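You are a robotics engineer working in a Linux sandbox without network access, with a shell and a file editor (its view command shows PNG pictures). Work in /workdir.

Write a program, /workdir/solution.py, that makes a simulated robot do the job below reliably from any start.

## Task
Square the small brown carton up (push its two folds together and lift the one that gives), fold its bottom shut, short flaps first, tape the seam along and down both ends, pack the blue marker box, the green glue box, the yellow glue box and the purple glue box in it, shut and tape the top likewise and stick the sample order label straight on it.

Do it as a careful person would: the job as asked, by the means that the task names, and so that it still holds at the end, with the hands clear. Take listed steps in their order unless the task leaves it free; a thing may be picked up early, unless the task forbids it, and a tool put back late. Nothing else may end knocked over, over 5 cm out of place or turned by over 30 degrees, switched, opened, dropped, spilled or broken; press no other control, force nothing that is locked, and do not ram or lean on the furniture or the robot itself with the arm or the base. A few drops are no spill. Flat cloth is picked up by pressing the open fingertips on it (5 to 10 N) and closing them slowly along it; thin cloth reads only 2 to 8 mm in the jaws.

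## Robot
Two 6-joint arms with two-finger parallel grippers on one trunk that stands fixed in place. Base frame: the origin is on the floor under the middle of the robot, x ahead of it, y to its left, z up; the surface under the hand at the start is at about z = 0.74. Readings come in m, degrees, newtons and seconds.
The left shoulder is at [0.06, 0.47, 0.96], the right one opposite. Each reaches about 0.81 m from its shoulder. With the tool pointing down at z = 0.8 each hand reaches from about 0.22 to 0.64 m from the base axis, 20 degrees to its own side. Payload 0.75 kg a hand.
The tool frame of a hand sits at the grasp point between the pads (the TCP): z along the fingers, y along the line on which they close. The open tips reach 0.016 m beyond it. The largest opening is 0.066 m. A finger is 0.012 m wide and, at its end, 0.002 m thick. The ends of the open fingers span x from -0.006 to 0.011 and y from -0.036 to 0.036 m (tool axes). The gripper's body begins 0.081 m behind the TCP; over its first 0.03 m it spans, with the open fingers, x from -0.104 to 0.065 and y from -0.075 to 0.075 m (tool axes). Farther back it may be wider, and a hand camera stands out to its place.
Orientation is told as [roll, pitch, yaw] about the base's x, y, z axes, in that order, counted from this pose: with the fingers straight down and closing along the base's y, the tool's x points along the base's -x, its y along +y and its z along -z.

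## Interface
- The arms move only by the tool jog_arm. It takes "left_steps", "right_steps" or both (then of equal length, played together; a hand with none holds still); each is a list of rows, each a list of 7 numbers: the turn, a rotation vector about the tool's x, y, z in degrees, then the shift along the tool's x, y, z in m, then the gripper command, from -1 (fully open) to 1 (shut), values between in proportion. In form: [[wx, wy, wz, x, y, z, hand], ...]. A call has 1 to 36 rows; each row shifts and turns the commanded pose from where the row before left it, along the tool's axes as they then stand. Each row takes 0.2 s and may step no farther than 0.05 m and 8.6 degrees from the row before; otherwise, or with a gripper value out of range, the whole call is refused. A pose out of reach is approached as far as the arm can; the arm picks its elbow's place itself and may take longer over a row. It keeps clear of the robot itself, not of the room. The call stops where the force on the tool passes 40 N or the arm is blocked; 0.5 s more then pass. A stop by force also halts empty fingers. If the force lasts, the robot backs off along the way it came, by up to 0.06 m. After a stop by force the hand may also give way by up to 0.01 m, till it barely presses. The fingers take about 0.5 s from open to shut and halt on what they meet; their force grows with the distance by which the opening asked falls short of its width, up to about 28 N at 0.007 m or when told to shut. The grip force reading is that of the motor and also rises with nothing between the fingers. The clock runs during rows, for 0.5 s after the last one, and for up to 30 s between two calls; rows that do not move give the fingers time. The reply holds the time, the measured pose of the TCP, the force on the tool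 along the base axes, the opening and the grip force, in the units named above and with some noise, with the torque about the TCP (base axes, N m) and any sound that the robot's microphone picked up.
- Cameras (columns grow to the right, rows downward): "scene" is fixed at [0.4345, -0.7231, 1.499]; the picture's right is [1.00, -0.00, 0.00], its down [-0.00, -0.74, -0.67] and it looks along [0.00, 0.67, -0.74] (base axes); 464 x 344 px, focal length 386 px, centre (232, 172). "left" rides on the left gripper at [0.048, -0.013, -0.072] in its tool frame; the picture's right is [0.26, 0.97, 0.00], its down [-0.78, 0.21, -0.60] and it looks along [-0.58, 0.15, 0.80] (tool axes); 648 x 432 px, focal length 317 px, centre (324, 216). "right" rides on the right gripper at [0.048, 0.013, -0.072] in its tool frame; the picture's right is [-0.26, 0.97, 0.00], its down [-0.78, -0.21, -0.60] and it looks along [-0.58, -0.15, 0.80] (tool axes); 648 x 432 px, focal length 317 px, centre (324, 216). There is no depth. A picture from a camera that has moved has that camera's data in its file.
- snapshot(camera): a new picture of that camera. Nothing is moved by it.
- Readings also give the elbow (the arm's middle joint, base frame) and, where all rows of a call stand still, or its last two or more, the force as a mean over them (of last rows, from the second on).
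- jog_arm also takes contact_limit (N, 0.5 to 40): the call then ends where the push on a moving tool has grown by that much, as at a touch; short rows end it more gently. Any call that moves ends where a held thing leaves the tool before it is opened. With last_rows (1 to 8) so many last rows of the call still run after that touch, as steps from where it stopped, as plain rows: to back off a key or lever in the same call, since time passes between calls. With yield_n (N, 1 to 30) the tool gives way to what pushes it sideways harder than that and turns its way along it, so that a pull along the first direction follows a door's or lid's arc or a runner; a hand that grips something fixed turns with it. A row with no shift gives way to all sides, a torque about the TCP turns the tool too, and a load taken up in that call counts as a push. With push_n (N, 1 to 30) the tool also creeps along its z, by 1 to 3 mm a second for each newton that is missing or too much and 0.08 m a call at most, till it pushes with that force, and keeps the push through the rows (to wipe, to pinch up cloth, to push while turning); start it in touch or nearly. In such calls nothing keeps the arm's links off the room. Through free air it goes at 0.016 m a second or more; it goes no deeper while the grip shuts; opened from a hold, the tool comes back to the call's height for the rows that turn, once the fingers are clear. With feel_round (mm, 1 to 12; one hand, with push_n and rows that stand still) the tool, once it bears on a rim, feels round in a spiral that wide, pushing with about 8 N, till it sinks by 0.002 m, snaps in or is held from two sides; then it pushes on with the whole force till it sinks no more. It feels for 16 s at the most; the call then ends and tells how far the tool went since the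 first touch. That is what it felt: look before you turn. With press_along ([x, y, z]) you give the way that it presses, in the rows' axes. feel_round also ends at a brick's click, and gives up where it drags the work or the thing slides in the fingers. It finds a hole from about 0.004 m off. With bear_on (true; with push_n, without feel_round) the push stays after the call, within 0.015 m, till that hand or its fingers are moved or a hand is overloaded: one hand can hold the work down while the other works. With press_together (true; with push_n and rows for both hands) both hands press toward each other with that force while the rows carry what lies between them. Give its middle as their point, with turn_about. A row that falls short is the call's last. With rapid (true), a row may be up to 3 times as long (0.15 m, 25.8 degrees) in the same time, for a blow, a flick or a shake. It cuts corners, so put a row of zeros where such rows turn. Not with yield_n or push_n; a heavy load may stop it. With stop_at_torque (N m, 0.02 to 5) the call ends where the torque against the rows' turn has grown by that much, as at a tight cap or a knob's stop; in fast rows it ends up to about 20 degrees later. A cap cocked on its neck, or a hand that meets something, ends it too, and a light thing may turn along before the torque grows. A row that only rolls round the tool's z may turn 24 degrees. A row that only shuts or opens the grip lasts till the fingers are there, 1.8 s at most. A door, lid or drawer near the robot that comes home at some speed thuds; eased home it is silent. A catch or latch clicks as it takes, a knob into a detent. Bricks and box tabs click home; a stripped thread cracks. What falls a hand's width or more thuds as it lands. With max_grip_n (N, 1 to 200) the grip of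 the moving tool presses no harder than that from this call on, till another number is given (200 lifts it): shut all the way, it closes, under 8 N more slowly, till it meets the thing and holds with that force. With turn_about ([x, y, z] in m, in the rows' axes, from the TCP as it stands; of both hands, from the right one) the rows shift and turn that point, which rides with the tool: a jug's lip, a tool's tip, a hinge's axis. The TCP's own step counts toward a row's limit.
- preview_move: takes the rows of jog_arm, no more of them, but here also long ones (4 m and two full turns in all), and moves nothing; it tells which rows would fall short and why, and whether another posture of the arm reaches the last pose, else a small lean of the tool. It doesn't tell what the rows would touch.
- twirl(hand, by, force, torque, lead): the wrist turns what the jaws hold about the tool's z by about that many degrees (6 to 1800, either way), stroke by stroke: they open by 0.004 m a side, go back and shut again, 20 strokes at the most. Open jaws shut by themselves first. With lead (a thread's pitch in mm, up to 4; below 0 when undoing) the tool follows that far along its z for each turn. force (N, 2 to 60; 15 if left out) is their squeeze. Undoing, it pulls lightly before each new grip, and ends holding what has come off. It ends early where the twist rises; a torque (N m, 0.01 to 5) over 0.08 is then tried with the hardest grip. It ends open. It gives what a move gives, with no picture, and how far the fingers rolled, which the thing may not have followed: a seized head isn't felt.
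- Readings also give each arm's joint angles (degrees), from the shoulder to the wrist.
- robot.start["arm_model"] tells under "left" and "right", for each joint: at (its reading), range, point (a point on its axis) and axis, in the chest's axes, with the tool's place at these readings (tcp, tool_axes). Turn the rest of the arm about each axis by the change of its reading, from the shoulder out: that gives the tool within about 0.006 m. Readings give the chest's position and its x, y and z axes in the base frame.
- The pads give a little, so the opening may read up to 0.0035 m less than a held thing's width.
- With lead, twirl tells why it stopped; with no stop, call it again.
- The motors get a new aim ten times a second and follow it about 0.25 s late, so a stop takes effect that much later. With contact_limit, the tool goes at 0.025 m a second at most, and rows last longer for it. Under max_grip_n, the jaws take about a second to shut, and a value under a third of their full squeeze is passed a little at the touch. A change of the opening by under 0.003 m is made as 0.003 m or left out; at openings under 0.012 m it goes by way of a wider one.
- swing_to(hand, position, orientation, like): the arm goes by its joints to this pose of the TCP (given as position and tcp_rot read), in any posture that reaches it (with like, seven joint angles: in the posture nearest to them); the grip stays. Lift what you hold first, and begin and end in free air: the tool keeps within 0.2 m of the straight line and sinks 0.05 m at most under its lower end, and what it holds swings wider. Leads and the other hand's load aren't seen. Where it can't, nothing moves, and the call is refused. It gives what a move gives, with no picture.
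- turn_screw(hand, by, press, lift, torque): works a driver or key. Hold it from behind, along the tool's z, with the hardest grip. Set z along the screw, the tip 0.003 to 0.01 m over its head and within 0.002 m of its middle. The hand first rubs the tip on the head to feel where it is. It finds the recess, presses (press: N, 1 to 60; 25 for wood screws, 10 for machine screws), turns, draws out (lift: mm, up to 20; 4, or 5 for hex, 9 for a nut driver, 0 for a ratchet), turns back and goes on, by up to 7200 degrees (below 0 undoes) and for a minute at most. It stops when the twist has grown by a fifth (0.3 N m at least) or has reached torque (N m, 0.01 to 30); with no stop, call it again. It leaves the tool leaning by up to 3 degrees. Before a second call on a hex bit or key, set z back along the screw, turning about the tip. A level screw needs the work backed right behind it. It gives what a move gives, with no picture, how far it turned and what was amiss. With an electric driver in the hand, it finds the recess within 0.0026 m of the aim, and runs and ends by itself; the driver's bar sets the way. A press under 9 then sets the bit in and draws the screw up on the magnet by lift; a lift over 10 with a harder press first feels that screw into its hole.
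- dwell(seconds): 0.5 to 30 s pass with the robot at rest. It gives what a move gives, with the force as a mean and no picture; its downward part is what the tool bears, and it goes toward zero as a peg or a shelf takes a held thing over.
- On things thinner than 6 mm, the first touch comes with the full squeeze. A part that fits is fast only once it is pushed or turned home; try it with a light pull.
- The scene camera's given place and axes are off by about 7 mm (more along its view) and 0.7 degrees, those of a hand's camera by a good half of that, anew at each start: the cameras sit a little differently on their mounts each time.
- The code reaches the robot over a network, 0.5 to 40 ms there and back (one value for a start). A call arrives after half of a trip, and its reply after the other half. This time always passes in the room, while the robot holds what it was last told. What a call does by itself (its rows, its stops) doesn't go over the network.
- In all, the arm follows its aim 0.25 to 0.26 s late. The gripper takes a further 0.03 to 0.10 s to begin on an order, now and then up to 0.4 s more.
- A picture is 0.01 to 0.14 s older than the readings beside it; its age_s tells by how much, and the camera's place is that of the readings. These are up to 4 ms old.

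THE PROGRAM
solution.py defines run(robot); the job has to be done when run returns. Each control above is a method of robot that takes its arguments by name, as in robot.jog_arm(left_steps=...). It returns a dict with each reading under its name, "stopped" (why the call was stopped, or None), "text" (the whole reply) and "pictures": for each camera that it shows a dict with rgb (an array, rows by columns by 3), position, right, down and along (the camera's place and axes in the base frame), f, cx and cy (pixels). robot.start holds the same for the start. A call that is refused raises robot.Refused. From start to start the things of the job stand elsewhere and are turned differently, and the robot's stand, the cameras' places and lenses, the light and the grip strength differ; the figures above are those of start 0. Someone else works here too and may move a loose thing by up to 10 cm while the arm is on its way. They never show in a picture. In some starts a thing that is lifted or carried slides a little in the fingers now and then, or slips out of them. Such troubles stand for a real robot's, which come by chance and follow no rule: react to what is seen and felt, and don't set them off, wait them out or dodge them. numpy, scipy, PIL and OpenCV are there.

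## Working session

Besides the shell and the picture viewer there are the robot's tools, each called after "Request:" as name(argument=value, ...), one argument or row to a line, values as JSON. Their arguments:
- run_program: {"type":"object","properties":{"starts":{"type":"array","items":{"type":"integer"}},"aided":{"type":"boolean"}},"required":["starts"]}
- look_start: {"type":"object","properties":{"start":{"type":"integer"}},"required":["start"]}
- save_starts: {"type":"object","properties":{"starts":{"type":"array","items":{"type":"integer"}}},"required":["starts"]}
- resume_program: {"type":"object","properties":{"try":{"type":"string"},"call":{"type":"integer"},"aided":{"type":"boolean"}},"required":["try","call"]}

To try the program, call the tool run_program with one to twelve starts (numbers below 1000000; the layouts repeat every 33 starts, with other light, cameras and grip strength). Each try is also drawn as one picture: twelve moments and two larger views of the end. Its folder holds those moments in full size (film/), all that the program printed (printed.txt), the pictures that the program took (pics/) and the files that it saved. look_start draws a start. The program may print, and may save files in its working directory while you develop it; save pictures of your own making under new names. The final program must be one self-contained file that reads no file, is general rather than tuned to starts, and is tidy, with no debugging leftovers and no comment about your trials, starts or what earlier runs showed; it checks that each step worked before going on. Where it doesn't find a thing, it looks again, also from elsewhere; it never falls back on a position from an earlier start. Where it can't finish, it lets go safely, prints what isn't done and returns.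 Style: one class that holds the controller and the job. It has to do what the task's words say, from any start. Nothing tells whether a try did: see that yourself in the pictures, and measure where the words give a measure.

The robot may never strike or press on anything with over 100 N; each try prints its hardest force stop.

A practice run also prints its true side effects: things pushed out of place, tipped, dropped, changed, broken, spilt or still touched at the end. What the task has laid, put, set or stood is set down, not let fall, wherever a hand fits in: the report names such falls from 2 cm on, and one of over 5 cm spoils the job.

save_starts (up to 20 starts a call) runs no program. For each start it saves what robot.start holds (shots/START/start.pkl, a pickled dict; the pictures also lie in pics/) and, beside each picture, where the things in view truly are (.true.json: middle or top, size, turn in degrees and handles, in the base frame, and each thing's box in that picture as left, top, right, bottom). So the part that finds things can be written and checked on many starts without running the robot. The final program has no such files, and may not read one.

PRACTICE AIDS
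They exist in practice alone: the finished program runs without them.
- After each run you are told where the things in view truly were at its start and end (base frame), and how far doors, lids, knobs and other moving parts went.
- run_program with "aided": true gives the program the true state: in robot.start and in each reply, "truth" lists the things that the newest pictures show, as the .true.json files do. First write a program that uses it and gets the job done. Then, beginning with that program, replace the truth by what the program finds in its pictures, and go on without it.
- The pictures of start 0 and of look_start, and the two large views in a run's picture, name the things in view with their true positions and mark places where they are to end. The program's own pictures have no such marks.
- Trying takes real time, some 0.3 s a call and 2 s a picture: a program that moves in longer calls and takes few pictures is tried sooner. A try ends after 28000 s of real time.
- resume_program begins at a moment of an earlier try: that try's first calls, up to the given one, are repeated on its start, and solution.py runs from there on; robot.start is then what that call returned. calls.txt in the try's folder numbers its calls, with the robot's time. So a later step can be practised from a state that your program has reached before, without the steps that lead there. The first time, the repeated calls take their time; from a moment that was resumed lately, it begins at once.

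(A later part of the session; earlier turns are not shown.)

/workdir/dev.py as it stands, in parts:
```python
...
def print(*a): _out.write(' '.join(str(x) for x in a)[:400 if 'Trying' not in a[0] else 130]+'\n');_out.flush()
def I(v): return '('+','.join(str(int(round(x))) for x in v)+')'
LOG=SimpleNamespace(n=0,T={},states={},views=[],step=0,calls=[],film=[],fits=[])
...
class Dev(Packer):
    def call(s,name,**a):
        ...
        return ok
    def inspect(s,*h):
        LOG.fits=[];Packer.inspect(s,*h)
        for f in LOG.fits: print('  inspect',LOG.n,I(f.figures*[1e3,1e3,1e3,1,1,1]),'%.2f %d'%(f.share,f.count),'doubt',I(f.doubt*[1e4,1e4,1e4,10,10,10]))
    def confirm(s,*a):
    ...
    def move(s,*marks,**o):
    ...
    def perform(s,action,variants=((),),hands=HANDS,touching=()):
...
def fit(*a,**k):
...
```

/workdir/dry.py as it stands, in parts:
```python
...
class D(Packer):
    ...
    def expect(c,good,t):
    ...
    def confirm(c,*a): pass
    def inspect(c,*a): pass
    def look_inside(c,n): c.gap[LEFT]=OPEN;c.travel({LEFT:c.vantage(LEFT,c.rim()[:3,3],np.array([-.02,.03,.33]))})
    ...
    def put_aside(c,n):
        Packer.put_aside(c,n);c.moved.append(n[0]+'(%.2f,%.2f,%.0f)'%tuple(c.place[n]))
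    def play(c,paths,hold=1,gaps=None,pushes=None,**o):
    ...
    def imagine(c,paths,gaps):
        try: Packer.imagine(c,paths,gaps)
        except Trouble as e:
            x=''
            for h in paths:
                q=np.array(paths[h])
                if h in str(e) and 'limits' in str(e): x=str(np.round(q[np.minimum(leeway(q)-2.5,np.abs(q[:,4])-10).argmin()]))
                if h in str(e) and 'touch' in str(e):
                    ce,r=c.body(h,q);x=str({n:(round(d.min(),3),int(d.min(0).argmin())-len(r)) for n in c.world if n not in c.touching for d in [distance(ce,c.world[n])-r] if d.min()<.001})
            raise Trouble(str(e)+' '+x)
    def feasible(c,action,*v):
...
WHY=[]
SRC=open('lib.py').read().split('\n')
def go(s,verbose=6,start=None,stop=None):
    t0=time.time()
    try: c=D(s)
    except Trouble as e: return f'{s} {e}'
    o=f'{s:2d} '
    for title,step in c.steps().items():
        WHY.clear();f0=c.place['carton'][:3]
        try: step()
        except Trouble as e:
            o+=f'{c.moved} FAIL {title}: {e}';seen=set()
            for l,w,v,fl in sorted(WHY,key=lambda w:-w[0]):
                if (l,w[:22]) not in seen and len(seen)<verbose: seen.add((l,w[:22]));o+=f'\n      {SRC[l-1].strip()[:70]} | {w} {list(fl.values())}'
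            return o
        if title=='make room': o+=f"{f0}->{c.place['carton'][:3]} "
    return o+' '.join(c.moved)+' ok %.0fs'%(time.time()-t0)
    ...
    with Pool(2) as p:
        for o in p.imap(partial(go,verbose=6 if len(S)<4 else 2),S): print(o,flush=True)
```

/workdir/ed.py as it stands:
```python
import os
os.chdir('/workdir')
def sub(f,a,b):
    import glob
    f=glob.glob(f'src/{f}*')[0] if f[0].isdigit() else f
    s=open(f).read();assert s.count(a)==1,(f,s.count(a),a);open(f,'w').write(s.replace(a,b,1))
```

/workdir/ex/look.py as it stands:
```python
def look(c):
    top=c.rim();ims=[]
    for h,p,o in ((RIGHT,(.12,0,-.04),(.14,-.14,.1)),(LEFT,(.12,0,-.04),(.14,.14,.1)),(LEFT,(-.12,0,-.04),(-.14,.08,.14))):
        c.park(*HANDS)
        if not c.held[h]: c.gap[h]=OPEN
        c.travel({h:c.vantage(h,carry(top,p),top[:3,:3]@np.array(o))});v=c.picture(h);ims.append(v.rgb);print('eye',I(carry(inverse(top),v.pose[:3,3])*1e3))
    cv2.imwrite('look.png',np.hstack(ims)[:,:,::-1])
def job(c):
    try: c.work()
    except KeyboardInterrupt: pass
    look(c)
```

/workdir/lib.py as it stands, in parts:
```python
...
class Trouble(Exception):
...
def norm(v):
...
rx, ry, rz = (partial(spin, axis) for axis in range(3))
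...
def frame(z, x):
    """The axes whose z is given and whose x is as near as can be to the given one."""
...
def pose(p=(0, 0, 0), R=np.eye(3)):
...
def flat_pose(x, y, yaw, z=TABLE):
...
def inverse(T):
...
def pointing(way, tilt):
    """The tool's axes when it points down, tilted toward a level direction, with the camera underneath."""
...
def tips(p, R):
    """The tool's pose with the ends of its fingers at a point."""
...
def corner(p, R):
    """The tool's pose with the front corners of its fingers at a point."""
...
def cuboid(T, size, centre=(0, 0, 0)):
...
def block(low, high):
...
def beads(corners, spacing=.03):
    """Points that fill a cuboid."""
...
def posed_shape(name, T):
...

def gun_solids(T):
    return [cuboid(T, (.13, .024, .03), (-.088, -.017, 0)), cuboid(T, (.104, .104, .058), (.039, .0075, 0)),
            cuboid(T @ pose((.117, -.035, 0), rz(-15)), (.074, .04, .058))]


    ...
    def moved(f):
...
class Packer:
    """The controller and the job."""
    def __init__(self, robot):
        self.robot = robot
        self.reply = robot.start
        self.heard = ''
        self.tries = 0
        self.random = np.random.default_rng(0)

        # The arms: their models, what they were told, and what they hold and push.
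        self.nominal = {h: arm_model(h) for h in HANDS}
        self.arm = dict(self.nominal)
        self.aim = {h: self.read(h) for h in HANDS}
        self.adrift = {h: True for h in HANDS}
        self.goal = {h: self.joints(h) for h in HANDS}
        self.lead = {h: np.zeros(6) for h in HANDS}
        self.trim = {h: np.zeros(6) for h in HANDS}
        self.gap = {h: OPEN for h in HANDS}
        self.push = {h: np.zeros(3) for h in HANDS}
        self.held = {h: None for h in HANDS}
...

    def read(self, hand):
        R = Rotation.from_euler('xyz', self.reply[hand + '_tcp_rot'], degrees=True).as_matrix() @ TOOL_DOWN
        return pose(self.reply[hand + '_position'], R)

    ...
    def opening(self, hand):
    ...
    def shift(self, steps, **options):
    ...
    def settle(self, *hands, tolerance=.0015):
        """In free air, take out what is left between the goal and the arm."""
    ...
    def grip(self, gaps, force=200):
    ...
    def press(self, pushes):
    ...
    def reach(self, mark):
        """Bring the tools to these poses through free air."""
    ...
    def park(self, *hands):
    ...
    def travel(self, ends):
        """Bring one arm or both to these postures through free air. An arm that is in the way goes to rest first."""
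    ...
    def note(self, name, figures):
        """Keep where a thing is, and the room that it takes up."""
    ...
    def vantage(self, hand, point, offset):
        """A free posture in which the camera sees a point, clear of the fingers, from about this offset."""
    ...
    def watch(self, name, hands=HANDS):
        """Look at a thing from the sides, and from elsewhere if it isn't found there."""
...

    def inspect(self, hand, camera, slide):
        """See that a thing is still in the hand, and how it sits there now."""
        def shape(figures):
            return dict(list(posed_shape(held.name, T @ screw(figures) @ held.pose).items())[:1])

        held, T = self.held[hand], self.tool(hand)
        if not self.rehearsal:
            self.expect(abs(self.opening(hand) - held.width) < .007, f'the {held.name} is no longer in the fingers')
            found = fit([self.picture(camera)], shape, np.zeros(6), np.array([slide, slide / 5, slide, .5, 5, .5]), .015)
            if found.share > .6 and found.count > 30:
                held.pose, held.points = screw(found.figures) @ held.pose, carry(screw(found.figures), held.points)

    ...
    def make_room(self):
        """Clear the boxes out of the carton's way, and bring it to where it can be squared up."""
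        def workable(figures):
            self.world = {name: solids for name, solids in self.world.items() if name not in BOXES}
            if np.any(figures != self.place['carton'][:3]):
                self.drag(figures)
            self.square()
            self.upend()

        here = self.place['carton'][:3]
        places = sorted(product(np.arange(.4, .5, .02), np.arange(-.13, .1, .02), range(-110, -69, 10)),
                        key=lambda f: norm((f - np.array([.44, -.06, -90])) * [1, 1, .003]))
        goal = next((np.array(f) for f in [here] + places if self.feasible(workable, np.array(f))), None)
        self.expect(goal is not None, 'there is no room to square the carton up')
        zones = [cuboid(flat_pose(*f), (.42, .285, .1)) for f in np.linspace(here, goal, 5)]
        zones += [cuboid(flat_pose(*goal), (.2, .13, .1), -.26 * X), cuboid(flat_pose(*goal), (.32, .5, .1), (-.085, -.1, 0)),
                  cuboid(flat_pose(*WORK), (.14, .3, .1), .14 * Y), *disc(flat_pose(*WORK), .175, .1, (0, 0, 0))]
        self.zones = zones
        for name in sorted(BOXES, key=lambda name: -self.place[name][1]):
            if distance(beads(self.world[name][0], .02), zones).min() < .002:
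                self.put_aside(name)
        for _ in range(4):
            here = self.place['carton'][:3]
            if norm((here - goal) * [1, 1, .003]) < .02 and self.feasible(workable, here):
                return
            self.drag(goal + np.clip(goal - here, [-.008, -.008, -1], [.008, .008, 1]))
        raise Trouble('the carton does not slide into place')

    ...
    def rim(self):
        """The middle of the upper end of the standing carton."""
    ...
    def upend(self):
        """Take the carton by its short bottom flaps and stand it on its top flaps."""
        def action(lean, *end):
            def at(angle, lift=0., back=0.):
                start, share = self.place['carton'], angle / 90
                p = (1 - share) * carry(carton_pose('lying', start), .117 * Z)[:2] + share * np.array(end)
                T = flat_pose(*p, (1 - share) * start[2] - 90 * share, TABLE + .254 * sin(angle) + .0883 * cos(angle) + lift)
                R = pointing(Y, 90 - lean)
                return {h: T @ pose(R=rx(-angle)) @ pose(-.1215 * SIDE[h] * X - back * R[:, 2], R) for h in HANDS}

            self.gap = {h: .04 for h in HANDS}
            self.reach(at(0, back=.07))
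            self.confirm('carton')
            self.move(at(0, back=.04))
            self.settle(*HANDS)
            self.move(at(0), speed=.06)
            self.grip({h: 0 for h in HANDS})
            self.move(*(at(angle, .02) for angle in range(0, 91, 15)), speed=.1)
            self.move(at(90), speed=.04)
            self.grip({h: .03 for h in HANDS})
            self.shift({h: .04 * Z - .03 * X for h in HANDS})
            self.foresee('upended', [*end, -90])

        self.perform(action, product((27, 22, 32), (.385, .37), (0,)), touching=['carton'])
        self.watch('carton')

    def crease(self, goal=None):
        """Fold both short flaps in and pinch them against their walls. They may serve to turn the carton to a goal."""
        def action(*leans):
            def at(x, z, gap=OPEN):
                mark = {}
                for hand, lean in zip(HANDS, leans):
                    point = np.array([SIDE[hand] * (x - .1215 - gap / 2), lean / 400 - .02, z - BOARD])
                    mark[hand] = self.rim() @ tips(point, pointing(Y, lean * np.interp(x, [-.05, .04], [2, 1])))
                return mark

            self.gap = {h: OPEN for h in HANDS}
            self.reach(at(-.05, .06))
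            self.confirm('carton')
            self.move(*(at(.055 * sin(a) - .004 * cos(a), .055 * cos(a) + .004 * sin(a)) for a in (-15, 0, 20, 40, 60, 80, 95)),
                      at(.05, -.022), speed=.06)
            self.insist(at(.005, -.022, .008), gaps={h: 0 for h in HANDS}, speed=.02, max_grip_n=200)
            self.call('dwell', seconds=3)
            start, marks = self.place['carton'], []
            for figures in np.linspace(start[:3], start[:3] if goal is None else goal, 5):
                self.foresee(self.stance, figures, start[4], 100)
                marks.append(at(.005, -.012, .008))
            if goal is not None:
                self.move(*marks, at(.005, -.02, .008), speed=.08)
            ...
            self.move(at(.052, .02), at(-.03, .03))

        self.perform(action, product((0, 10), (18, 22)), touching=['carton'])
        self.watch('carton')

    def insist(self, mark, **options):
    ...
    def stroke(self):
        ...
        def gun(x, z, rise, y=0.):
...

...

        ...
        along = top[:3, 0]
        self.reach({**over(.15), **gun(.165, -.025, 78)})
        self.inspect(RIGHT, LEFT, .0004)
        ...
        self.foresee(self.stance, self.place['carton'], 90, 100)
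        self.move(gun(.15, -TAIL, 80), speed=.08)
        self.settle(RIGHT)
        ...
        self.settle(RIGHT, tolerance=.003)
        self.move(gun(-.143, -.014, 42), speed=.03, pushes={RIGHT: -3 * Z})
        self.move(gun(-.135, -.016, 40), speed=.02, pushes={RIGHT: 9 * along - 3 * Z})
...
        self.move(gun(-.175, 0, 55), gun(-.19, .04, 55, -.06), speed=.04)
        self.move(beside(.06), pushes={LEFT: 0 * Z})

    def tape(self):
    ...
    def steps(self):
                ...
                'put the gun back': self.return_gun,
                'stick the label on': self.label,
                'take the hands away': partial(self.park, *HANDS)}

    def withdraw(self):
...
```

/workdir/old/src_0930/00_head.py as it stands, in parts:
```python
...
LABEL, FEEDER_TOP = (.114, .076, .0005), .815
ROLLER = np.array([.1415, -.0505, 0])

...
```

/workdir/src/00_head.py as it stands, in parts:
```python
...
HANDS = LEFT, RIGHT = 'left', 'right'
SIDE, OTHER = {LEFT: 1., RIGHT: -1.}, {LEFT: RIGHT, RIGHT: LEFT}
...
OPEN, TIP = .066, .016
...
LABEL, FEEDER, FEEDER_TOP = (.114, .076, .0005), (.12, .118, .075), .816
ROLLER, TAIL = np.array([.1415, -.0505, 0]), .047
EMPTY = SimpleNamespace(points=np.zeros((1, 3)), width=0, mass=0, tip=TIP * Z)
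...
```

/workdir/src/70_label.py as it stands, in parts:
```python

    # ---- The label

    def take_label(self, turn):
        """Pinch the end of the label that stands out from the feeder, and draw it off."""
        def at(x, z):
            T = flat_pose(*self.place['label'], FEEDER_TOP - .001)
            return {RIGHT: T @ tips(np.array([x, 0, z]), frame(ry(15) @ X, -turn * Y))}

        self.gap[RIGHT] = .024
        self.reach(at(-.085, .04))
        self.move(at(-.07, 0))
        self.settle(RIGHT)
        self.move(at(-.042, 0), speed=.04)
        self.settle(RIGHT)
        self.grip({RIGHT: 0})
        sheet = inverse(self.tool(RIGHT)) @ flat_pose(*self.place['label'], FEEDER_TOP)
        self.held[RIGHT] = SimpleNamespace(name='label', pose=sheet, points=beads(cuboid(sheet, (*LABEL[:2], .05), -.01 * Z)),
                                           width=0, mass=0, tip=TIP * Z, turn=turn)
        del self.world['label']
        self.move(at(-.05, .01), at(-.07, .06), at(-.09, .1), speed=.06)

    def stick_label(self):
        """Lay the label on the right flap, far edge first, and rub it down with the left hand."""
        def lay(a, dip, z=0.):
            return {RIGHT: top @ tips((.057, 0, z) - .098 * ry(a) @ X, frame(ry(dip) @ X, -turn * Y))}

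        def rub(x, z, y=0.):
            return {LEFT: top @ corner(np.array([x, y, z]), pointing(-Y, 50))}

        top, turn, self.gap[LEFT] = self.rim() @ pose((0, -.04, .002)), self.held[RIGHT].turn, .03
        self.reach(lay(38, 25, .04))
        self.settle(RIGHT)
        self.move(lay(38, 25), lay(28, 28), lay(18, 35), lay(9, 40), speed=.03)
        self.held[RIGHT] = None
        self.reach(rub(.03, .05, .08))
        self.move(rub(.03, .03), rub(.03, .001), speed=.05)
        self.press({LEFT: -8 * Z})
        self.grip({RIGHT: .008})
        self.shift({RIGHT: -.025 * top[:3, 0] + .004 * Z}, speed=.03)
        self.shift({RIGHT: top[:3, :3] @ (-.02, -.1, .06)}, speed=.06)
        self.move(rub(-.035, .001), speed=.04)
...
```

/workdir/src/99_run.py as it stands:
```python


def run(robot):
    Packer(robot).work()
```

View /workdir/runs/082_start26/look.png

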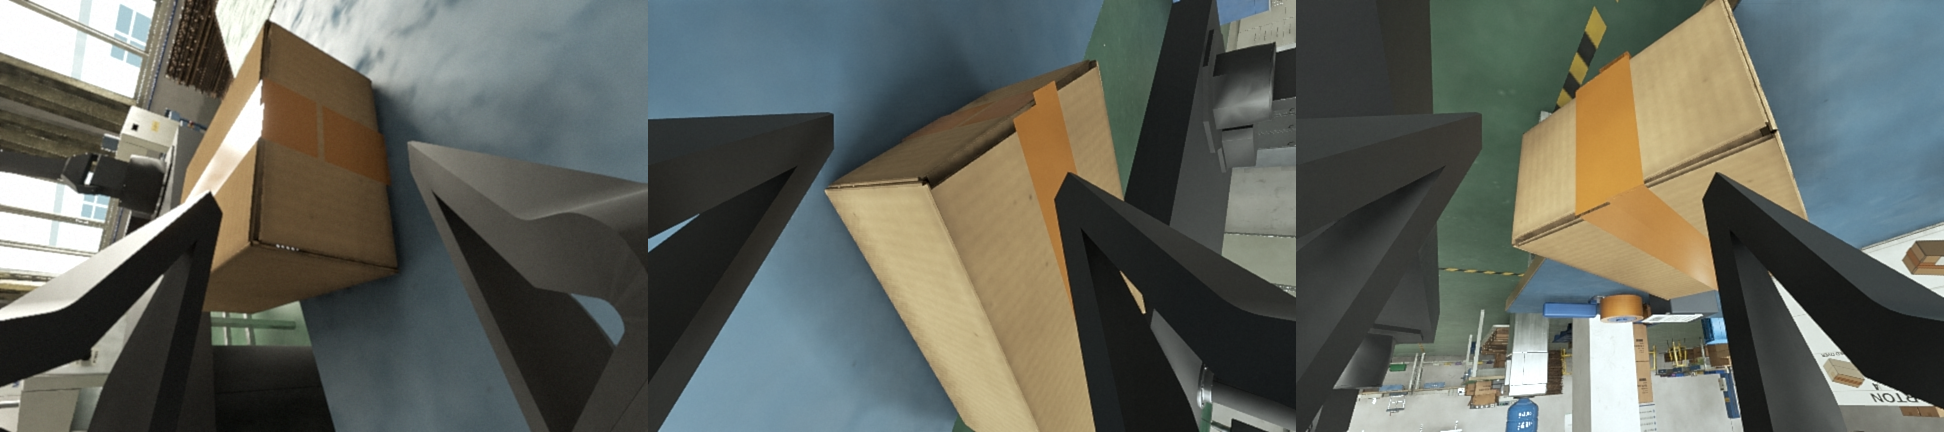

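```bash
cd /workdir
python3 - <<'E'
from ed import *
sub('00', "ROLLER, TAIL = np.array([.1415, -.0505, 0]), .047", "ROLLER = np.array([.1415, -.0505, 0])")
sub('60', "gun(.15, -TAIL, 80)", "gun(.15, -.034, 80)")
sub('60', "gun(.165, -.025, 78)", "gun(.165, -.015, 78)")
sub('60', """        self.heard = ''
        self.move(gun(.135, -TAIL, 80), speed=.03)
        self.press({RIGHT: 4 * Z - 9 * along})
        self.move(gun(.135, -.02, 78), gun(.135, 0, 76), speed=.03)
        self.move(gun(.135, .012, 74), gun(.131, .022, 72), speed=.03, pushes={RIGHT: 4 * Z})
""", """        self.heard = ''
        self.move(gun(.135, -.034, 80), speed=.03)
        self.press({RIGHT: 4 * Z - (9 + self.tries) * along})
        self.move(gun(.135, -.004, 76), speed=.03)
        self.move(gun(.135, .012, 74), gun(.131, .022, 72), speed=.03, pushes={RIGHT: 4 * Z})
        self.listen('rip', 'the tape does not take on the far end')
""")
sub('60', """        self.move(gun(-.143, -.014, 42), speed=.03, pushes={RIGHT: -3 * Z})
        self.move(gun(-.135, -.016, 40), speed=.02, pushes={RIGHT: 9 * along - 3 * Z})
        self.move(gun(-.135, -TAIL, 38), speed=.03)
        self.move(gun(-.16, .005 - TAIL, 45), speed=.04, pushes={RIGHT: 0 * Z})
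        self.move(gun(-.175, 0, 55), gun(-.19, .04, 55, -.06), speed=.04)
""", """        self.expect('snap' not in self.heard, 'the tape has torn on the seam')
        self.listen('rip', 'the tape does not run along the seam')
        self.move(gun(-.143, -.008, 42), speed=.03, pushes={RIGHT: -3 * Z})
        self.move(gun(-.135, -.01, 40), speed=.02, pushes={RIGHT: (9 + self.tries) * along - 3 * Z})
        self.move(gun(-.135, -.03, 38), speed=.03)
        self.listen('rip', 'the tape does not take on the near end')
        self.move(gun(-.16, -.026, 45), speed=.04, pushes={RIGHT: 0 * Z})
        self.move(gun(-.175, .01, 55), gun(-.19, .05, 55, -.06), speed=.04)
        self.listen('snap', 'the tape has not come off the gun')
""")
sub('10', """    def read(self, hand):""", """    def listen(self, sound, trouble):
        \"\"\"Expect a sound since the last time.\"\"\"
        heard, self.heard = self.heard, ''
        self.expect(sound in heard, trouble)

    def read(self, hand):""")
sub('30', """    def inspect(self, hand, camera, slide):""", """    def inspect(self, hand, camera, slide, droop=.5):""")
sub('30', "np.array([slide, slide / 5, slide, .5, 5, .5])", "np.array([slide, slide / 5, slide, droop, 5, .5])")
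open('src/70_label.py','w').write('''
    # ---- The label

    def take_label(self, turn, dip):
        """Pinch the end of the label that stands out from the feeder, and draw it off."""
        def at(x, z):
            T = flat_pose(*self.place['label'], FEEDER_TOP - .001)
            return {RIGHT: T @ tips(np.array([x, 0, z]), frame(ry(dip) @ X, -turn * Y))}

        self.gap[RIGHT] = .024
        self.reach(at(-.072, .05))
        self.confirm('label')
        self.move(at(-.066, 0))
        self.settle(RIGHT)
        self.move(at(-.042, 0), speed=.04)
        self.settle(RIGHT)
        self.grip({RIGHT: 0})
        sheet = label_in_hand(turn)
        self.held[RIGHT] = SimpleNamespace(name='label', pose=sheet, points=beads(cuboid(sheet, (*LABEL[:2], .02))),
                                           width=0, mass=0, tip=TIP * Z, turn=turn)
        self.move(at(-.048, .012), at(-.055, .06), at(-.06, .12), speed=.06)

    def label_place(self):
        return self.rim() @ pose((0, -.04, .002))

    def rubber(self, x, y, z):
        return {LEFT: self.label_place() @ corner(np.array([x, y, z]), pointing(-Y, 50))}

    def lay_label(self):
        """Lay the label on the right flap, far edge first, and hold it down with the left hand while the right lets go."""
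        def at(a, dip, z=0.):
            T = self.label_place() @ tips((.057, 0, z) - .098 * ry(a) @ X, frame(ry(dip) @ X, -held.turn * Y))
            return {RIGHT: T @ label_in_hand(held.turn) @ inverse(held.pose)}

        held, self.gap[LEFT] = self.held[RIGHT], OPEN
        self.reach(at(38, 25, .04))
        self.travel({LEFT: self.vantage(LEFT, self.label_place()[:3, 3], np.array([.05, .1, .3]))})
        self.confirm('carton', LEFT)
        self.inspect(RIGHT, LEFT, .003, droop=5)
        self.move(at(38, 25, .02))
        self.settle(RIGHT)
        self.move(at(38, 25), at(28, 28), at(18, 35), at(9, 40), speed=.03)
        self.held[RIGHT], self.gap[LEFT] = None, .03
        self.reach(self.rubber(.03, .08, .05))
        self.move(self.rubber(.03, 0, .03), self.rubber(.03, 0, .001), speed=.05)
        self.press({LEFT: -8 * Z})
        self.grip({RIGHT: .008})
        self.shift({RIGHT: self.rim()[:3, :3] @ (-.025, 0, .004)}, speed=.03)
        self.shift({RIGHT: self.rim()[:3, :3] @ (-.02, -.1, .06)}, speed=.06)
        self.move(self.rubber(-.04, 0, .001), speed=.04)
        self.move(self.rubber(-.04, .05, .06), pushes={LEFT: 0 * Z})

    def find_label(self):
        """How the label lies on the carton, or None."""
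        self.gap[LEFT] = OPEN
        self.park(RIGHT)
        for offset in (-.02, .05, .3), (-.1, .1, .35):
            self.travel({LEFT: self.vantage(LEFT, self.label_place()[:3, 3], np.array(offset))})
            view = self.confirm('carton', LEFT)
            found = fit([view], lambda f: posed_shape('label', self.label_place() @ flat_pose(*f, 0)), np.zeros(3),
                        np.array([.02, .02, 10]))
            if found.share > .6 and found.count > 25:
                return found.figures
        return None

    def label(self):
        def action(*variant):
            self.take_label(*variant)
            self.perform(self.lay_label, touching=['carton'])

        if self.held[RIGHT]:
            self.perform(self.lay_label, touching=['carton'])
        elif not self.tries or self.find_label() is None:
            self.park(LEFT)
            self.watch('label', [RIGHT])
            self.perform(action, [(turn, dip) for dip in (15, 22, 30) for turn in (1, -1)], [RIGHT], ['label', 'feeder'])
        figures = self.find_label()
        self.expect(figures is not None, 'the label is not on the carton')
        self.expect(abs(figures[2]) < 8, 'the label is not straight')

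    def rub_label(self):
        """Rub the label down along both sides, from its middle outward."""
        def action():
            self.gap[LEFT] = .03
            self.reach(self.rubber(0, .05, .06))
            self.confirm('carton')
            for y, x in product((-.022, .022), (.038, -.038)):
                self.move(self.rubber(0, y, .02), pushes={LEFT: 0 * Z})
                self.move(self.rubber(0, y, .001), speed=.04, pushes={LEFT: -7 * Z})
                self.move(self.rubber(x, y, .001), speed=.04)
                self.move(self.rubber(x, y, .02), speed=.06, pushes={LEFT: 0 * Z})
            self.shift({LEFT: .05 * Z})

        self.perform(action, hands=[LEFT], touching=['carton'])
''')
sub('06', """def gun_solids(T):""", """def label_in_hand(turn):
    \"\"\"The label droops a little from the fingertips.\"\"\"
    return inverse(tips(np.zeros(3), frame(X, -turn * Y))) @ pose(R=ry(13)) @ pose(.041 * X)


def gun_solids(T):""")
sub('80', """                'stick the label on': self.label,
""", """                'stick the label on': self.label,
                'rub the label down': self.rub_label,
""")
sub('50', """            self.call('dwell', seconds=3)
            start, marks""", """            self.call('dwell', seconds=3)
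            pinched.update({h: self.opening(h) for h in HANDS})
            start, marks""")
sub('50', """        self.perform(action, product((0, 10), (18, 22)), touching=['carton'])
        self.watch('carton')
""", """        pinched = {}
        self.perform(action, product((0, 10), (18, 22)), touching=['carton'])
        self.watch('carton')
        self.expect(max(pinched.values()) < .026, 'something is in the way of a short flap')
""")
s=open('dry.py').read()
s=s.replace("def inspect(c,*a): pass","def inspect(c,*a,**k): pass\n    def find_label(c): c.park(RIGHT);return np.zeros(3)")
open('dry.py','w').write(s)
s=open('dev.py').read()
s=s.replace("def inspect(s,*h):\n        LOG.fits=[];Packer.inspect(s,*h)","def find_label(s):\n        f=Packer.find_label(s);print('  label',None if f is None else I(f*[1e3,1e3,1]),'%.2f %d'%(LOG.fits[-1].share,LOG.fits[-1].count));return f\n    def inspect(s,*h,**k):\n        LOG.fits=[];Packer.inspect(s,*h,**k)")
open('dev.py','w').write(s)
E
python3 mk.py lib; nproc; time OMP_NUM_THREADS=1 python3 dry.py 2>&1 | cut -c1-200
```

```text
2
 0 [] FAIL make room: there is no room to square the carton up
      self.move(at(0), speed=.06) | the right arm would touch something {'stand': (np.float64(-0.013), -15)} [0, 0]
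      self.move(at(0), speed=.06) | the left arm would touch something {'stand': (np.float64(-0.02), -14)} [0, 0]
 1 [  0.42  -0.14 -62.  ]->[  0.47  -0.02 -91.  ] b(0.36,0.40,0) y(0.52,0.44,0) g(0.60,0.36,0) p(0.30,0.32,0) ok 8s
 2 [] FAIL make room: there is no room to square the carton up
      self.move({**right(.161, 111, 25), **top(100, .06)}, {**right(.163, 11 | the right arm cannot follow its way [0, 0]
      self.move({**right(.161, 111, 25), **top(100, .06)}, {**right(.163, 11 | the left arm cannot follow its way [1, 0]
 3 ['p(0.30,0.46,-90)', 'y(0.32,0.34,0)'] FAIL make room: the arms cannot get at it
      self.move(*(at(angle, .02) for angle in range(0, 91, 15)), speed=.1) | the left arm would come to its limits [ 39.  47.  30.  24. 126.  49.] [0, 0]
      self.move(*(at(angle, .02) for angle in range(0, 91, 15)), speed=.1) | the right arm cannot follow its way [0, 1]
4 no carton
 5 [] FAIL make room: there is no room to square the carton up
      self.move({**right(.161, 111, 25), **top(100, .06)}, {**right(.163, 11 | the left arm cannot follow its way [0, 0]
      self.move({**right(.161, 111, 25), **top(100, .06)}, {**right(.163, 11 | the right arm cannot follow its way [0, 0]
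 6 [] FAIL make room: there is no room to square the carton up
      self.move(at(0), speed=.06) | the right arm would touch something {'stand': (np.float64(-0.02), -15)} [0, 0]
      self.move(at(0), speed=.06) | the left arm would touch something {'stand': (np.float64(-0.001), -15)} [0, 0]
 7 [] FAIL make room: there is no room to square the carton up
      self.reach(at(0, back=.07)) | the place is out of reach [0, 0]
      self.move({**right(.161, 111, 25), **top(100, .06)}, {**right(.163, 11 | the left arm cannot follow its way [0, 0]
 8 [  0.48  -0.01 -90.  ]->[   0.45   -0.01 -101.  ] g(0.46,0.46,-90) b(0.54,0.44,-90) y(0.32,0.32,0) ok 12s
 9 [] FAIL make room: there is no room to square the carton up
      self.move(at(0), speed=.06) | the right arm would touch something {'stand': (np.float64(-0.012), -15)} [0, 0]
      self.move(at(0), speed=.06) | the left arm would come to its limits [  43.   18.  149. -153.   46.  173.] [0, 0]
10 [] FAIL make room: there is no room to square the carton up
      self.move(at(0), speed=.06) | the left arm would touch something {'stand': (np.float64(-0.001), -15)} [0, 0]
      self.move(at(0), speed=.06) | the right arm would touch something {'stand': (np.float64(-0.0), -15)} [0, 0]
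11 ['y(0.32,0.48,0)'] FAIL make room: the arms cannot get at it
      self.move(*(at(angle, .02) for angle in range(0, 91, 15)), speed=.1) | the left arm would come to its limits [ 39.  47.  30.  24. 126.  49.] [0, 0]
      self.move(*(at(angle, .02) for angle in range(0, 91, 15)), speed=.1) | the right arm cannot follow its way [0, 1]
12 [  0.48  -0.06 -90.  ]->[   0.45   -0.04 -101.  ] y(0.32,0.46,0) g(0.30,0.42,-90) ok 7s
13 [  0.48  -0.01 -90.  ]->[   0.45   -0.01 -101.  ] b(0.32,0.40,-90) ok 12s
14 [] FAIL make room: there is no room to square the carton up
      self.move(at(0), speed=.06) | the left arm would touch something {'stand': (np.float64(-0.001), -15)} [0, 0]
      self.move(at(0), speed=.06) | the right arm would touch something {'stand': (np.float64(-0.02), -15)} [0, 0]
15 ['y(0.34,0.52,0)', 'b(0.30,0.38,-90)'] FAIL make room: the arms cannot get at it
      self.move(*(at(angle, .02) for angle in range(0, 91, 15)), speed=.1) | the left arm would come to its limits [ 39.  47.  30.  24. 126.  49.] [0, 0]
      self.move(*(at(angle, .02) for angle in range(0, 91, 15)), speed=.1) | the right arm cannot follow its way [0, 1]
16 ['g(0.36,0.40,-90)', 'p(0.28,0.40,-90)', 'b(0.48,0.44,0)'] FAIL make room: the arms cannot get at it
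      self.move(*(at(angle, .02) for angle in range(0, 91, 15)), speed=.1) | the left arm would come to its limits [ 39.  47.  30.  24. 126.  49.] [0, 0]
      self.move(*(at(angle, .02) for angle in range(0, 91, 15)), speed=.1) | the right arm cannot follow its way [0, 1]
17 [  0.48  -0.06 -90.  ]->[   0.45   -0.04 -101.  ] g(0.46,0.44,0) b(0.32,0.40,-90) ok 8s
18 [   0.43   -0.17 -108.  ]->[  0.47  -0.04 -89.  ] g(0.46,0.44,0) y(0.32,0.44,0) b(0.48,0.36,0) ok 9s
19 [  0.5   -0.02 -90.  ]->[  0.5   -0.02 -90.  ] p(0.36,0.56,-90) y(0.36,0.42,-90) ok 5s
20 [] FAIL make room: there is no room to square the carton up
      self.move({**left(.014, .008), **right(.187, 2, z=.008)}, speed=.08) | the right arm would touch something {'feeder': (np.float64(-0.024), -24), 'label': (np.float64(-0.021), -20)} [0, 0]
      self.move(*(at(figures, .001) for figures in way[1:]), speed=.04, turn | the right arm would touch something {'feeder': (np.float64(-0.019), -24), 'label': (np.float64(-0.02), -24)} [0, 0]
21 [  0.38  -0.11 -90.  ]->[  0.45   0.   -90.  ] g(0.46,0.44,0) y(0.32,0.44,0) b(0.56,0.40,-90) ok 21s
22 [] FAIL make room: there is no room to square the carton up
      self.reach(at(0, back=.07)) | the place is out of reach [0, 0]
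      self.move({**right(.161, 111, 25), **top(100, .06)}, {**right(.163, 11 | the left arm cannot follow its way [0, 0]
23 [   0.45   -0.12 -102.  ]->[  0.47  -0.04 -89.  ] b(0.26,0.42,-90) y(0.48,0.36,0) ok 6s
24 [] FAIL make room: there is no room to square the carton up
      self.move(at(0), speed=.06) | the left arm would touch something {'stand': (np.float64(-0.001), -15)} [0, 0]
      self.move(at(0), speed=.06) | the right arm would touch something {'stand': (np.float64(-0.013), -15)} [0, 0]
25 [  0.33  -0.1  -84.  ]->[  0.47  -0.   -91.  ] p(0.30,0.40,-90) g(0.46,0.44,0) y(0.30,0.28,0) b(0.56,0.40,-90) ok 15s
26 [  0.49  -0.13 -84.  ]->[  0.45  -0.06 -91.  ] y(0.38,0.46,-90) g(0.36,0.46,-90) b(0.36,0.44,-90) ok 8s
27 [] FAIL make room: there is no room to square the carton up
      self.move(at(0), speed=.06) | the right arm would touch something {'stand': (np.float64(-0.013), -15)} [0, 0]
      self.move(at(0), speed=.06) | the left arm would touch something {'stand': (np.float64(-0.02), -14)} [0, 0]
28 [] FAIL make room: there is no room to square the carton up
      self.move(at(0), speed=.06) | the left arm would touch something {'stand': (np.float64(-0.02), -14)} [0, 0]
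      self.move(at(0, back=.04)) | the left arm would touch something {'stand': (np.float64(-0.01), -14)} [0, 0]
29 [] FAIL make room: there is no room to square the carton up
      self.move(at(0), speed=.06) | the right arm would touch something {'stand': (np.float64(-0.02), -15)} [0, 0]
      self.move(at(0), speed=.06) | the left arm would touch something {'stand': (np.float64(-0.001), -15)} [0, 0]
30 [] FAIL make room: the arms cannot get at it
      self.move(*(at(angle, .02) for angle in range(0, 91, 15)), speed=.1) | the left arm would come to its limits [ 39.  47.  30.  24. 126.  49.] [0, 0]
      self.move(*(at(angle, .02) for angle in range(0, 91, 15)), speed=.1) | the right arm cannot follow its way [0, 1]
31 [] FAIL make room: there is no room to square the carton up
      self.move(at(0), speed=.06) | the right arm would touch something {'stand': (np.float64(-0.012), -15)} [0, 0]
      self.move(at(0), speed=.06) | the left arm would touch something {'stand': (np.float64(-0.001), -15)} [0, 0]
32 [   0.42   -0.02 -123.  ]->[  0.47   0.02 -99.  ] g(0.30,0.56,-90) y(0.28,0.42,-90) b(0.42,0.58,0) ok 20s
real	4m37.745s
user	9m0.468s
sys	0m1.994s
```

```bash
cd /workdir && ls /tmp/sv*.pkl layouts.pkl 2>&1 | tr '\n' ' '; ls -d runs/065* | tr '\n' ' '; cat > t_m.py <<'E'
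from dry import *
for s in range(33):
    try: c=D(s)
    except Trouble: continue
    L=np.array(c.world['leaflet'][0]);low=L[np.argsort(L[:,2])[:4]]
    print(s,'*' if os.path.exists(f'/tmp/sv{s}.pkl') else ' ','carton',np.round(c.place['carton'][:3]*[100,100,1]),'leaf',np.round(low.mean(0)[:2]*100) if os.path.exists(f'/tmp/sv{s}.pkl') else '','edge %.0f'%(c.table[:,0].min()*100),'label',np.round(c.place['label']*[100,100,1]),'gun',np.round(c.place['gun']*[100,100,1]))
E
python3 t_m.py | tr -s ' ' | tr -d '.' | sed 's/\[ /[/g'
```

```text
ls: cannot access 'layouts.pkl': No such file or directory /tmp/sv0.pkl /tmp/sv10.pkl /tmp/sv13.pkl /tmp/sv15.pkl /tmp/sv18.pkl /tmp/sv19.pkl /tmp/sv20.pkl /tmp/sv26.pkl /tmp/sv27.pkl /tmp/sv3.pkl /tmp/sv32.pkl /tmp/sv5.pkl runs/065_start0 runs/065_start10 runs/065_start13 runs/065_start15 runs/065_start18 runs/065_start19 runs/065_start20 runs/065_start26 runs/065_start27 runs/065_start3 runs/065_start32 runs/065_start5 0 * carton [32 -12 -93] leaf [67 -7] edge 12 label [51 -39 8] gun [40 -56 4]
1 carton [42 -14 -62] leaf edge 18 label [52 -43 -4] gun [45 -58 0]
2 carton [35 -2 -77] leaf edge 14 label [38 -29 -8] gun [45 -58 0]
3 * carton [35 -12 -75] leaf [71 1] edge 13 label [48 -38 9] gun [39 -52 0]
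5 * carton [37 -1 -75] leaf [69 13] edge 19 label [38 -28 4] gun [48 -48 17]
6 carton [32 -9 -79] leaf edge 12 label [44 -35 7] gun [45 -58 0]
7 carton [38 4 -90] leaf edge 21 label [48 -26 0] gun [45 -58 0]
8 carton [48 -1 -90] leaf edge 25 label [57 -31 0] gun [45 -58 0]
9 carton [38 -1 -90] leaf edge 16 label [48 -31 0] gun [45 -58 0]
10 * carton [51 -9 -90] leaf [70 -1] edge 23 label [48 -38 -13] gun [49 -58 -2]
11 carton [47 -7 -76] leaf edge 22 label [52 -33 -6] gun [45 -58 0]
12 carton [48 -6 -90] leaf edge 25 label [57 -36 0] gun [45 -58 0]
13 * carton [48 -1 -90] leaf [75 2] edge 29 label [57 -31 0] gun [49 -45 10]
14 carton [33 -14 -99] leaf edge 13 label [50 -38 6] gun [45 -58 0]
15 * carton [43 -4 -75] leaf [75 0] edge 28 label [63 -34 24] gun [56 -52 5]
16 carton [39 -7 -86] leaf edge 18 label [45 -39 13] gun [45 -58 0]
17 carton [48 -6 -90] leaf edge 30 label [57 -36 0] gun [45 -58 0]
18 * carton [43 -17 -108] leaf [75 0] edge 24 label [59 -38 -35] gun [56 -59 -11]
19 * carton [50 -2 -90] leaf [80 18] edge 33 label [69 -28 15] gun [63 -44 -6]
20 * carton [38 3 -89] leaf [60 -6] edge 19 label [36 -25 -3] gun [41 -40 -3]
21 carton [38 -11 -90] leaf edge 19 label [48 -41 0] gun [45 -58 0]
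22 carton [38 4 -90] leaf edge 16 label [48 -26 0] gun [45 -58 0]
23 carton [45 -12 -102] leaf edge 23 label [62 -34 -13] gun [45 -58 0]
24 carton [38 -9 -78] leaf edge 16 label [50 -34 11] gun [45 -58 0]
25 carton [33 -10 -84] leaf edge 15 label [54 -38 -24] gun [45 -58 0]
26 * carton [49 -13 -84] leaf [86 -5] edge 34 label [64 -39 11] gun [53 -53 2]
27 * carton [41 -13 -115] leaf [67 3] edge 14 label [49 -40 -2] gun [41 -58 11]
28 carton [36 -6 -85] leaf edge 18 label [37 -33 -14] gun [45 -58 0]
29 carton [32 -2 -96] leaf edge 14 label [50 -29 10] gun [45 -58 0]
30 carton [43 -6 -90] leaf edge 23 label [52 -36 0] gun [45 -58 0]
31 carton [38 -6 -90] leaf edge 21 label [48 -36 0] gun [45 -58 0]
32 * carton [42 -2 -123] leaf [68 9] edge 24 label [56 -29 -1] gun [47 -49 17]
```

```bash
cd /workdir && cat > t_g.py <<'E'
from dry import *
import dry
def grid(fn,stance,xs,ys,yaw,setup=None):
    reasons={}
    for x in xs:
        o='%.2f '%x
        for y in ys:
            c=D(26);c.world={k:c.world[k] for k in('table','stand')};c.stance=stance
            c.note('carton',[x,y,yaw,2 if stance=='flat' else 90,0,0,0,0]);WHY.clear()
            if setup: setup(c)
            if c.feasible(lambda:fn(c)): o+='#'
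            else:
                l,w,*_=max(WHY,key=lambda w:w[0]);k=reasons.setdefault((l,w[:24]),(chr(97+len(reasons)),w));o+=k[0]
        print(o)
    for (l,_),(k,w) in reasons.items(): print('  ',k,SRC[l-1].strip()[:60],'|',w[:90])
if __name__=='__main__':
    ys=np.arange(-.14,.11,.02)
    print('square y from -.14 to .10');grid(D.square,'flat',np.arange(.32,.53,.02),ys,-90)
    print('upend (lying centre = flat y +.085)');grid(D.upend,'lying',np.arange(.36,.55,.02),ys+.085,-90)
E
OMP_NUM_THREADS=1 python3 t_g.py
```

```text
square y from -.14 to .10Traceback (most recent call last):
  File "/workdir/t_g.py", line 18, in <module>
    print('square y from -.14 to .10');grid(D.square,'flat',np.arange(.32,.53,.02),ys,-90)
                                       ~~~~^^^^^^^^^^^^^^^^^^^^^^^^^^^^^^^^^^^^^^^^^^^^^^^
  File "/workdir/t_g.py", line 11, in grid
    if c.feasible(lambda:fn(c)): o+='#'
       ~~~~~~~~~~^^^^^^^^^^^^^^
  File "/workdir/dry.py", line 66, in feasible
    return Packer.feasible(c,a,*v)
           ~~~~~~~~~~~~~~~^^^^^^^^
  File "/workdir/lib.py", line 801, in feasible
    action(*variant)
    ~~~~~~^^^^^^^^^^
  File "/workdir/dry.py", line 61, in a
    try: action(*v)
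         ~~~~~~^^^^
  File "/workdir/t_g.py", line 11, in <lambda>
    if c.feasible(lambda:fn(c)): o+='#'
                         ~~^^^
  File "/workdir/lib.py", line 1250, in square
    self.perform(action, [(90,), (-90,)], touching=['carton', 'table'])
    ~~~~~~~~~~~~^^^^^^^^^^^^^^^^^^^^^^^^^^^^^^^^^^^^^^^^^^^^^^^^^^^^^^^
  File "/workdir/lib.py", line 814, in perform
    if self.feasible(action, *variant):
       ~~~~~~~~~~~~~^^^^^^^^^^^^^^^^^^
  File "/workdir/dry.py", line 66, in feasible
    return Packer.feasible(c,a,*v)
           ~~~~~~~~~~~~~~~^^^^^^^^
  File "/workdir/lib.py", line 801, in feasible
    action(*variant)
    ~~~~~~^^^^^^^^^^
  File "/workdir/dry.py", line 61, in a
    try: action(*v)
         ~~~~~~^^^^
  File "/workdir/lib.py", line 1245, in action
    self.foresee('lying', [*carry(T, -LENGTH / 2 * X)[:2], heading(T)])
    ~~~~~~~~~~~~^^^^^^^^^^^^^^^^^^^^^^^^^^^^^^^^^^^^^^^^^^^^^^^^^^^^^^^
  File "/workdir/lib.py", line 1177, in foresee
    if distance(points, self.solids(('carton', 'table', 'stand'))).min() < .004:
       ~~~~~~~~^^^^^^^^^^^^^^^^^^^^^^^^^^^^^^^^^^^^^^^^^^^^^^^^^^^
  File "/workdir/lib.py", line 258, in distance
    edges = cuboids[:, [4, 2, 1]] - cuboids[:, :1]
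            ~~~~~~~^^^^^^^^^^^^^^
IndexError: too many indices for array: array is 1-dimensional, but 2 were indexed
```

```bash
cd /workdir && sed -i "s/c.stance=stance$/c.stance=stance;c.world['far']=[block([3,3,0],[4,4,1])]/" t_g.py && OMP_NUM_THREADS=1 python3 t_g.py 2>&1 | tail -42
```

```text
square y from -.14 to .10
0.32 #############
0.34 #############
0.36 ############a
0.38 ############a
0.40 ###########aa
0.42 ##########aab
0.44 #########aabb
0.46 c########abbd
0.48 ac######abbde
0.50 aac####abbdee
0.52 aaacfaabbeeee
   a self.move({**right(.161, 111, 25), **top(100, .06)}, {**righ | the left arm cannot follow its way
   b self.move({**left(.03, .01), **right(.157, 99, 28)}, {**left | the right arm cannot follow its way
   c self.move(top(120), top(110), top(100), top(90), top(90, .05 | the left arm cannot follow its way
   d self.move(*(right(.16, angle, 30) for angle in range(35, 96, | the right arm would come to its limits [ 47.  64.  17.  20.  77. -43.]
   e self.move(*(right(.16, angle, 30) for angle in range(35, 96, | the right arm cannot follow its way
   f self.move(top(120), top(110), top(100), top(90), top(90, .05 | the left arm would come to its limits [  36.   54.   20. -168.  -97.   38.]
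upend (lying centre = flat y +.085)
0.36 aaaaaaaaaaaab
0.38 aaaaaaaaaaaab
0.40 aaaaaaaaaaaab
0.42 aaaaaaaaaaaaa
0.44 aaaaaaaaaaaaa
0.46 #############
0.48 #############
0.50 #############
0.52 #############
0.54 #############
   a self.move(at(0), speed=.06) | the left arm would touch something {'stand': (np.float64(-0.02), -14)}
   b self.move(at(0), speed=.06) | the left arm would come to its limits [ 85.  16. 159. -92.  58. 174.]
```

```bash
cd /workdir && python3 - <<'E'
from ed import *
sub('50', "def action(lean, *end):", "def action(up, lean, *end):")
sub('50', "pose(-.1215 * SIDE[h] * X - back * R[:, 2], R)", "pose((-.1215 * SIDE[h], 0, up) - back * R[:, 2], R)")
sub('50', """        self.perform(action, product((27, 22, 32), (.385, .37), (0,)), touching=['carton'])
""", """        grasps = (0, 27), (0, 32), (.025, 27), (.05, 20), (.04, 27)
        ends = [x for x in (.385, .365, .345, .325) if x > min(.38, self.table[0, 0] + .07)]
        self.perform(action, [(*grasp, x, 0) for grasp in grasps for x in ends], touching=['carton'])
""")
sub('40', "np.arange(.4, .5, .02), np.arange(-.13, .1, .02), range(-110, -69, 10))", "np.arange(.32, .5, .02), np.arange(-.13, .12, .02), (-90, -100, -80))")
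E
python3 mk.py lib; python3 - <<'E'
from t_g import *
def st(c): c.table=block([.15,-.7,0],[.8,.5,1])
ys=np.arange(-.14,.13,.02);grid(D.upend,'lying',np.arange(.32,.47,.02),ys+.085,-90,st)
E
```

```text
0.32 ##############
0.34 ##############
0.36 ##############
0.38 ##############
0.40 ##############
0.42 ##############
0.44 ##############
0.46 ##############
```

```bash
cd /workdir && python3 - <<'E'
from ed import *
sub('40', """        places = sorted(product(np.arange(.32, .5, .02), np.arange(-.13, .12, .02), (-90, -100, -80)),
                        key=lambda f: norm((f - np.array([.44, -.06, -90])) * [1, 1, .003]))
        goal = next((np.array(f) for f in [here] + places if self.feasible(workable, np.array(f))), None)
""", """        places = [here, *np.array(list(product(np.arange(.33, .5, .02), np.arange(-.13, .12, .02), (-90, -100, -80))))]
        places.sort(key=lambda f: norm((f - (.43, -.05, -90)) * [1, 1, .003]) - .04 * (f is here))
        goal = next((f for f in places if self.feasible(workable, f)), None)
""")
s=open('dry.py').read()
s=s.replace("        Packer.put_aside(c,n);","        WHY.clear();c.moved.append('?'+n[0]+str(np.round(c.place[n],2)));Packer.put_aside(c,n);c.moved.pop();")
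s=s.replace("o+=f\"{f0}->{c.place['carton'][:3]} \"","o+='%.2f,%.2f,%.0f '%tuple(c.place['carton'][:3])")
s=s.replace("c.moved.append(n[0]+'(%.2f,%.2f,%.0f)'%tuple(c.place[n]))","c.moved.append(n[0])")
s=s.replace("(round(d.min(),3),","(float(round(d.min(),3)),")
s=s.replace("""        for o in p.imap(partial(go,verbose=6 if len(S)<4 else 2),S): print(o,flush=True)""","""        ok=[]
        for o in p.imap(partial(go,verbose=6 if len(S)<4 else 2),S):
            if ' ok ' in o and len(S)>8: ok.append(o[:2]+'/'+o.split()[-1])
            else: print(o,flush=True)
        print('ok',*ok)""")
open('dry.py','w').write(s)
E
python3 mk.py lib; time OMP_NUM_THREADS=1 python3 dry.py 2>&1 | cut -c1-200
```

```text
 0 0.42,-0.02,-89 ['p', 'b', 'y'] FAIL tape the bottom: the arms cannot get at it
      self.move(at(0), speed=.06) | the right arm would touch something {'stand': (-0.002, -12)} [0]
      self.move(at(.04)) | the right arm would touch something {'stand': (-0.008, -12)} [0]
 2 0.32,0.08,-101 ['g', 'y'] FAIL turn the carton over: the arms cannot get at it
      self.move(at(180, 0, .025), at(180, .04, .035), speed=.05) | the right arm would touch something {'feeder': (0.0, -19)} [0, 1]
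      self.move(*(at(angle, .02) for angle in range(15, 181, 15)), speed=.08 | the right arm cannot follow its way [0, 0]
 3 ['y', '?g[ 0.58  0.   27.  ]'] FAIL make room: the arms cannot get at it
      self.move(at(0), speed=.08) | the left arm would come to its limits [ 53.  70.  37. -46.  54.  78.] [0]
      self.move(at(.045)) | the left arm would come to its limits [ 53.  69.  34. -52.  55.  78.] [0]
4 no carton
 5 ['y', 'g'] FAIL make room: the carton does not slide into place
      self.reach(at(0, back=.07)) | the place is out of reach [0, 0]
      self.move({**right(.161, 111, 25), **top(100, .06)}, {**right(.163, 11 | the left arm cannot follow its way [0, 0]
 9 0.40,-0.01,-101 ['g', 'b', '?y[   0.23    0.34 -101.  ]'] FAIL pack the yellow box: the arms cannot get at it
      self.move(at(.07)) | the left arm would touch something {'stand': (0.0, -33)} [0]
      self.move(at(0), speed=.08) | the left arm would touch something {'stand': (-0.005, -24)} [0]
16 0.42,-0.02,-101 ['b', 'y'] FAIL square the carton up: the arms cannot get at it
      self.move({**left(.03, .01), **right(.157, 99, 28)}, {**left(.1, .08), | the left arm would touch something {'green': (-0.001, -19)} [0, 0]
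20 [] FAIL make room: there is no room to square the carton up
      self.move({**left(.014, -.005), **right(.187, 2, z=-.006)}, speed=.02) | the right arm would touch something {'feeder': (-0.003, -19), 'label': (-0.0, -15)} [0, 0]
      self.move({**left(.014, .008), **right(.187, 2, z=.008)}, speed=.08) | the right arm would touch something {'feeder': (-0.024, -24), 'label': (-0.021, -20)} [0, 0]
21 0.42,-0.04,-101 ['y', 'b'] FAIL square the carton up: the arms cannot get at it
      self.move({**left(.03, .01), **right(.157, 99, 28)}, {**left(.1, .08), | the left arm would touch something {'green': (-0.001, -19)} [0, 0]
24 ['p', 'y', '?g[  0.6   0.2 -88. ]'] FAIL make room: the arms cannot get at it
      self.move(at(.07)) | the left arm would touch something {'leaflet': (0.001, -30)} [0]
      self.move(at(0), speed=.08) | the left arm would touch something {'leaflet': (-0.003, -23)} [0]
28 0.32,0.04,-101 ['p', 'y', 'b'] FAIL stick the label on: the arms cannot get at it
      self.move(at(-.066, 0)) | the right arm would touch something {'stand': (-0.018, -16)} [0]
      self.reach(at(-.072, .05)) | the right arm would touch something {'stand': (-0.019, -16)} [0]
29 ['b', '?y[   0.25    0.26 -106.  ]'] FAIL make room: the arms cannot get at it
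      self.move({hand: low}, speed=.08) | the left arm would touch something {'stand': (-0.006, -24)} [0]
      self.move({hand: low}, speed=.08) | the left arm cannot follow its way [0]
30 0.43,-0.04,-101 ['g', 'y'] FAIL square the carton up: the arms cannot get at it
      self.move({**left(.03, .01), **right(.157, 99, 28)}, {**left(.1, .08), | the left arm would touch something {'yellow': (-0.001, -19)} [0, 0]
ok  1/10s  6/16s  7/25s  8/7s 10/11s 11/7s 12/7s 13/7s 14/9s 15/10s 17/15s 18/9s 19/8s 22/24s 23/6s 25/7s 26/15s 27/10s 31/10s 32/7s
real	3m7.573s
user	5m58.942s
sys	0m2.238s
```

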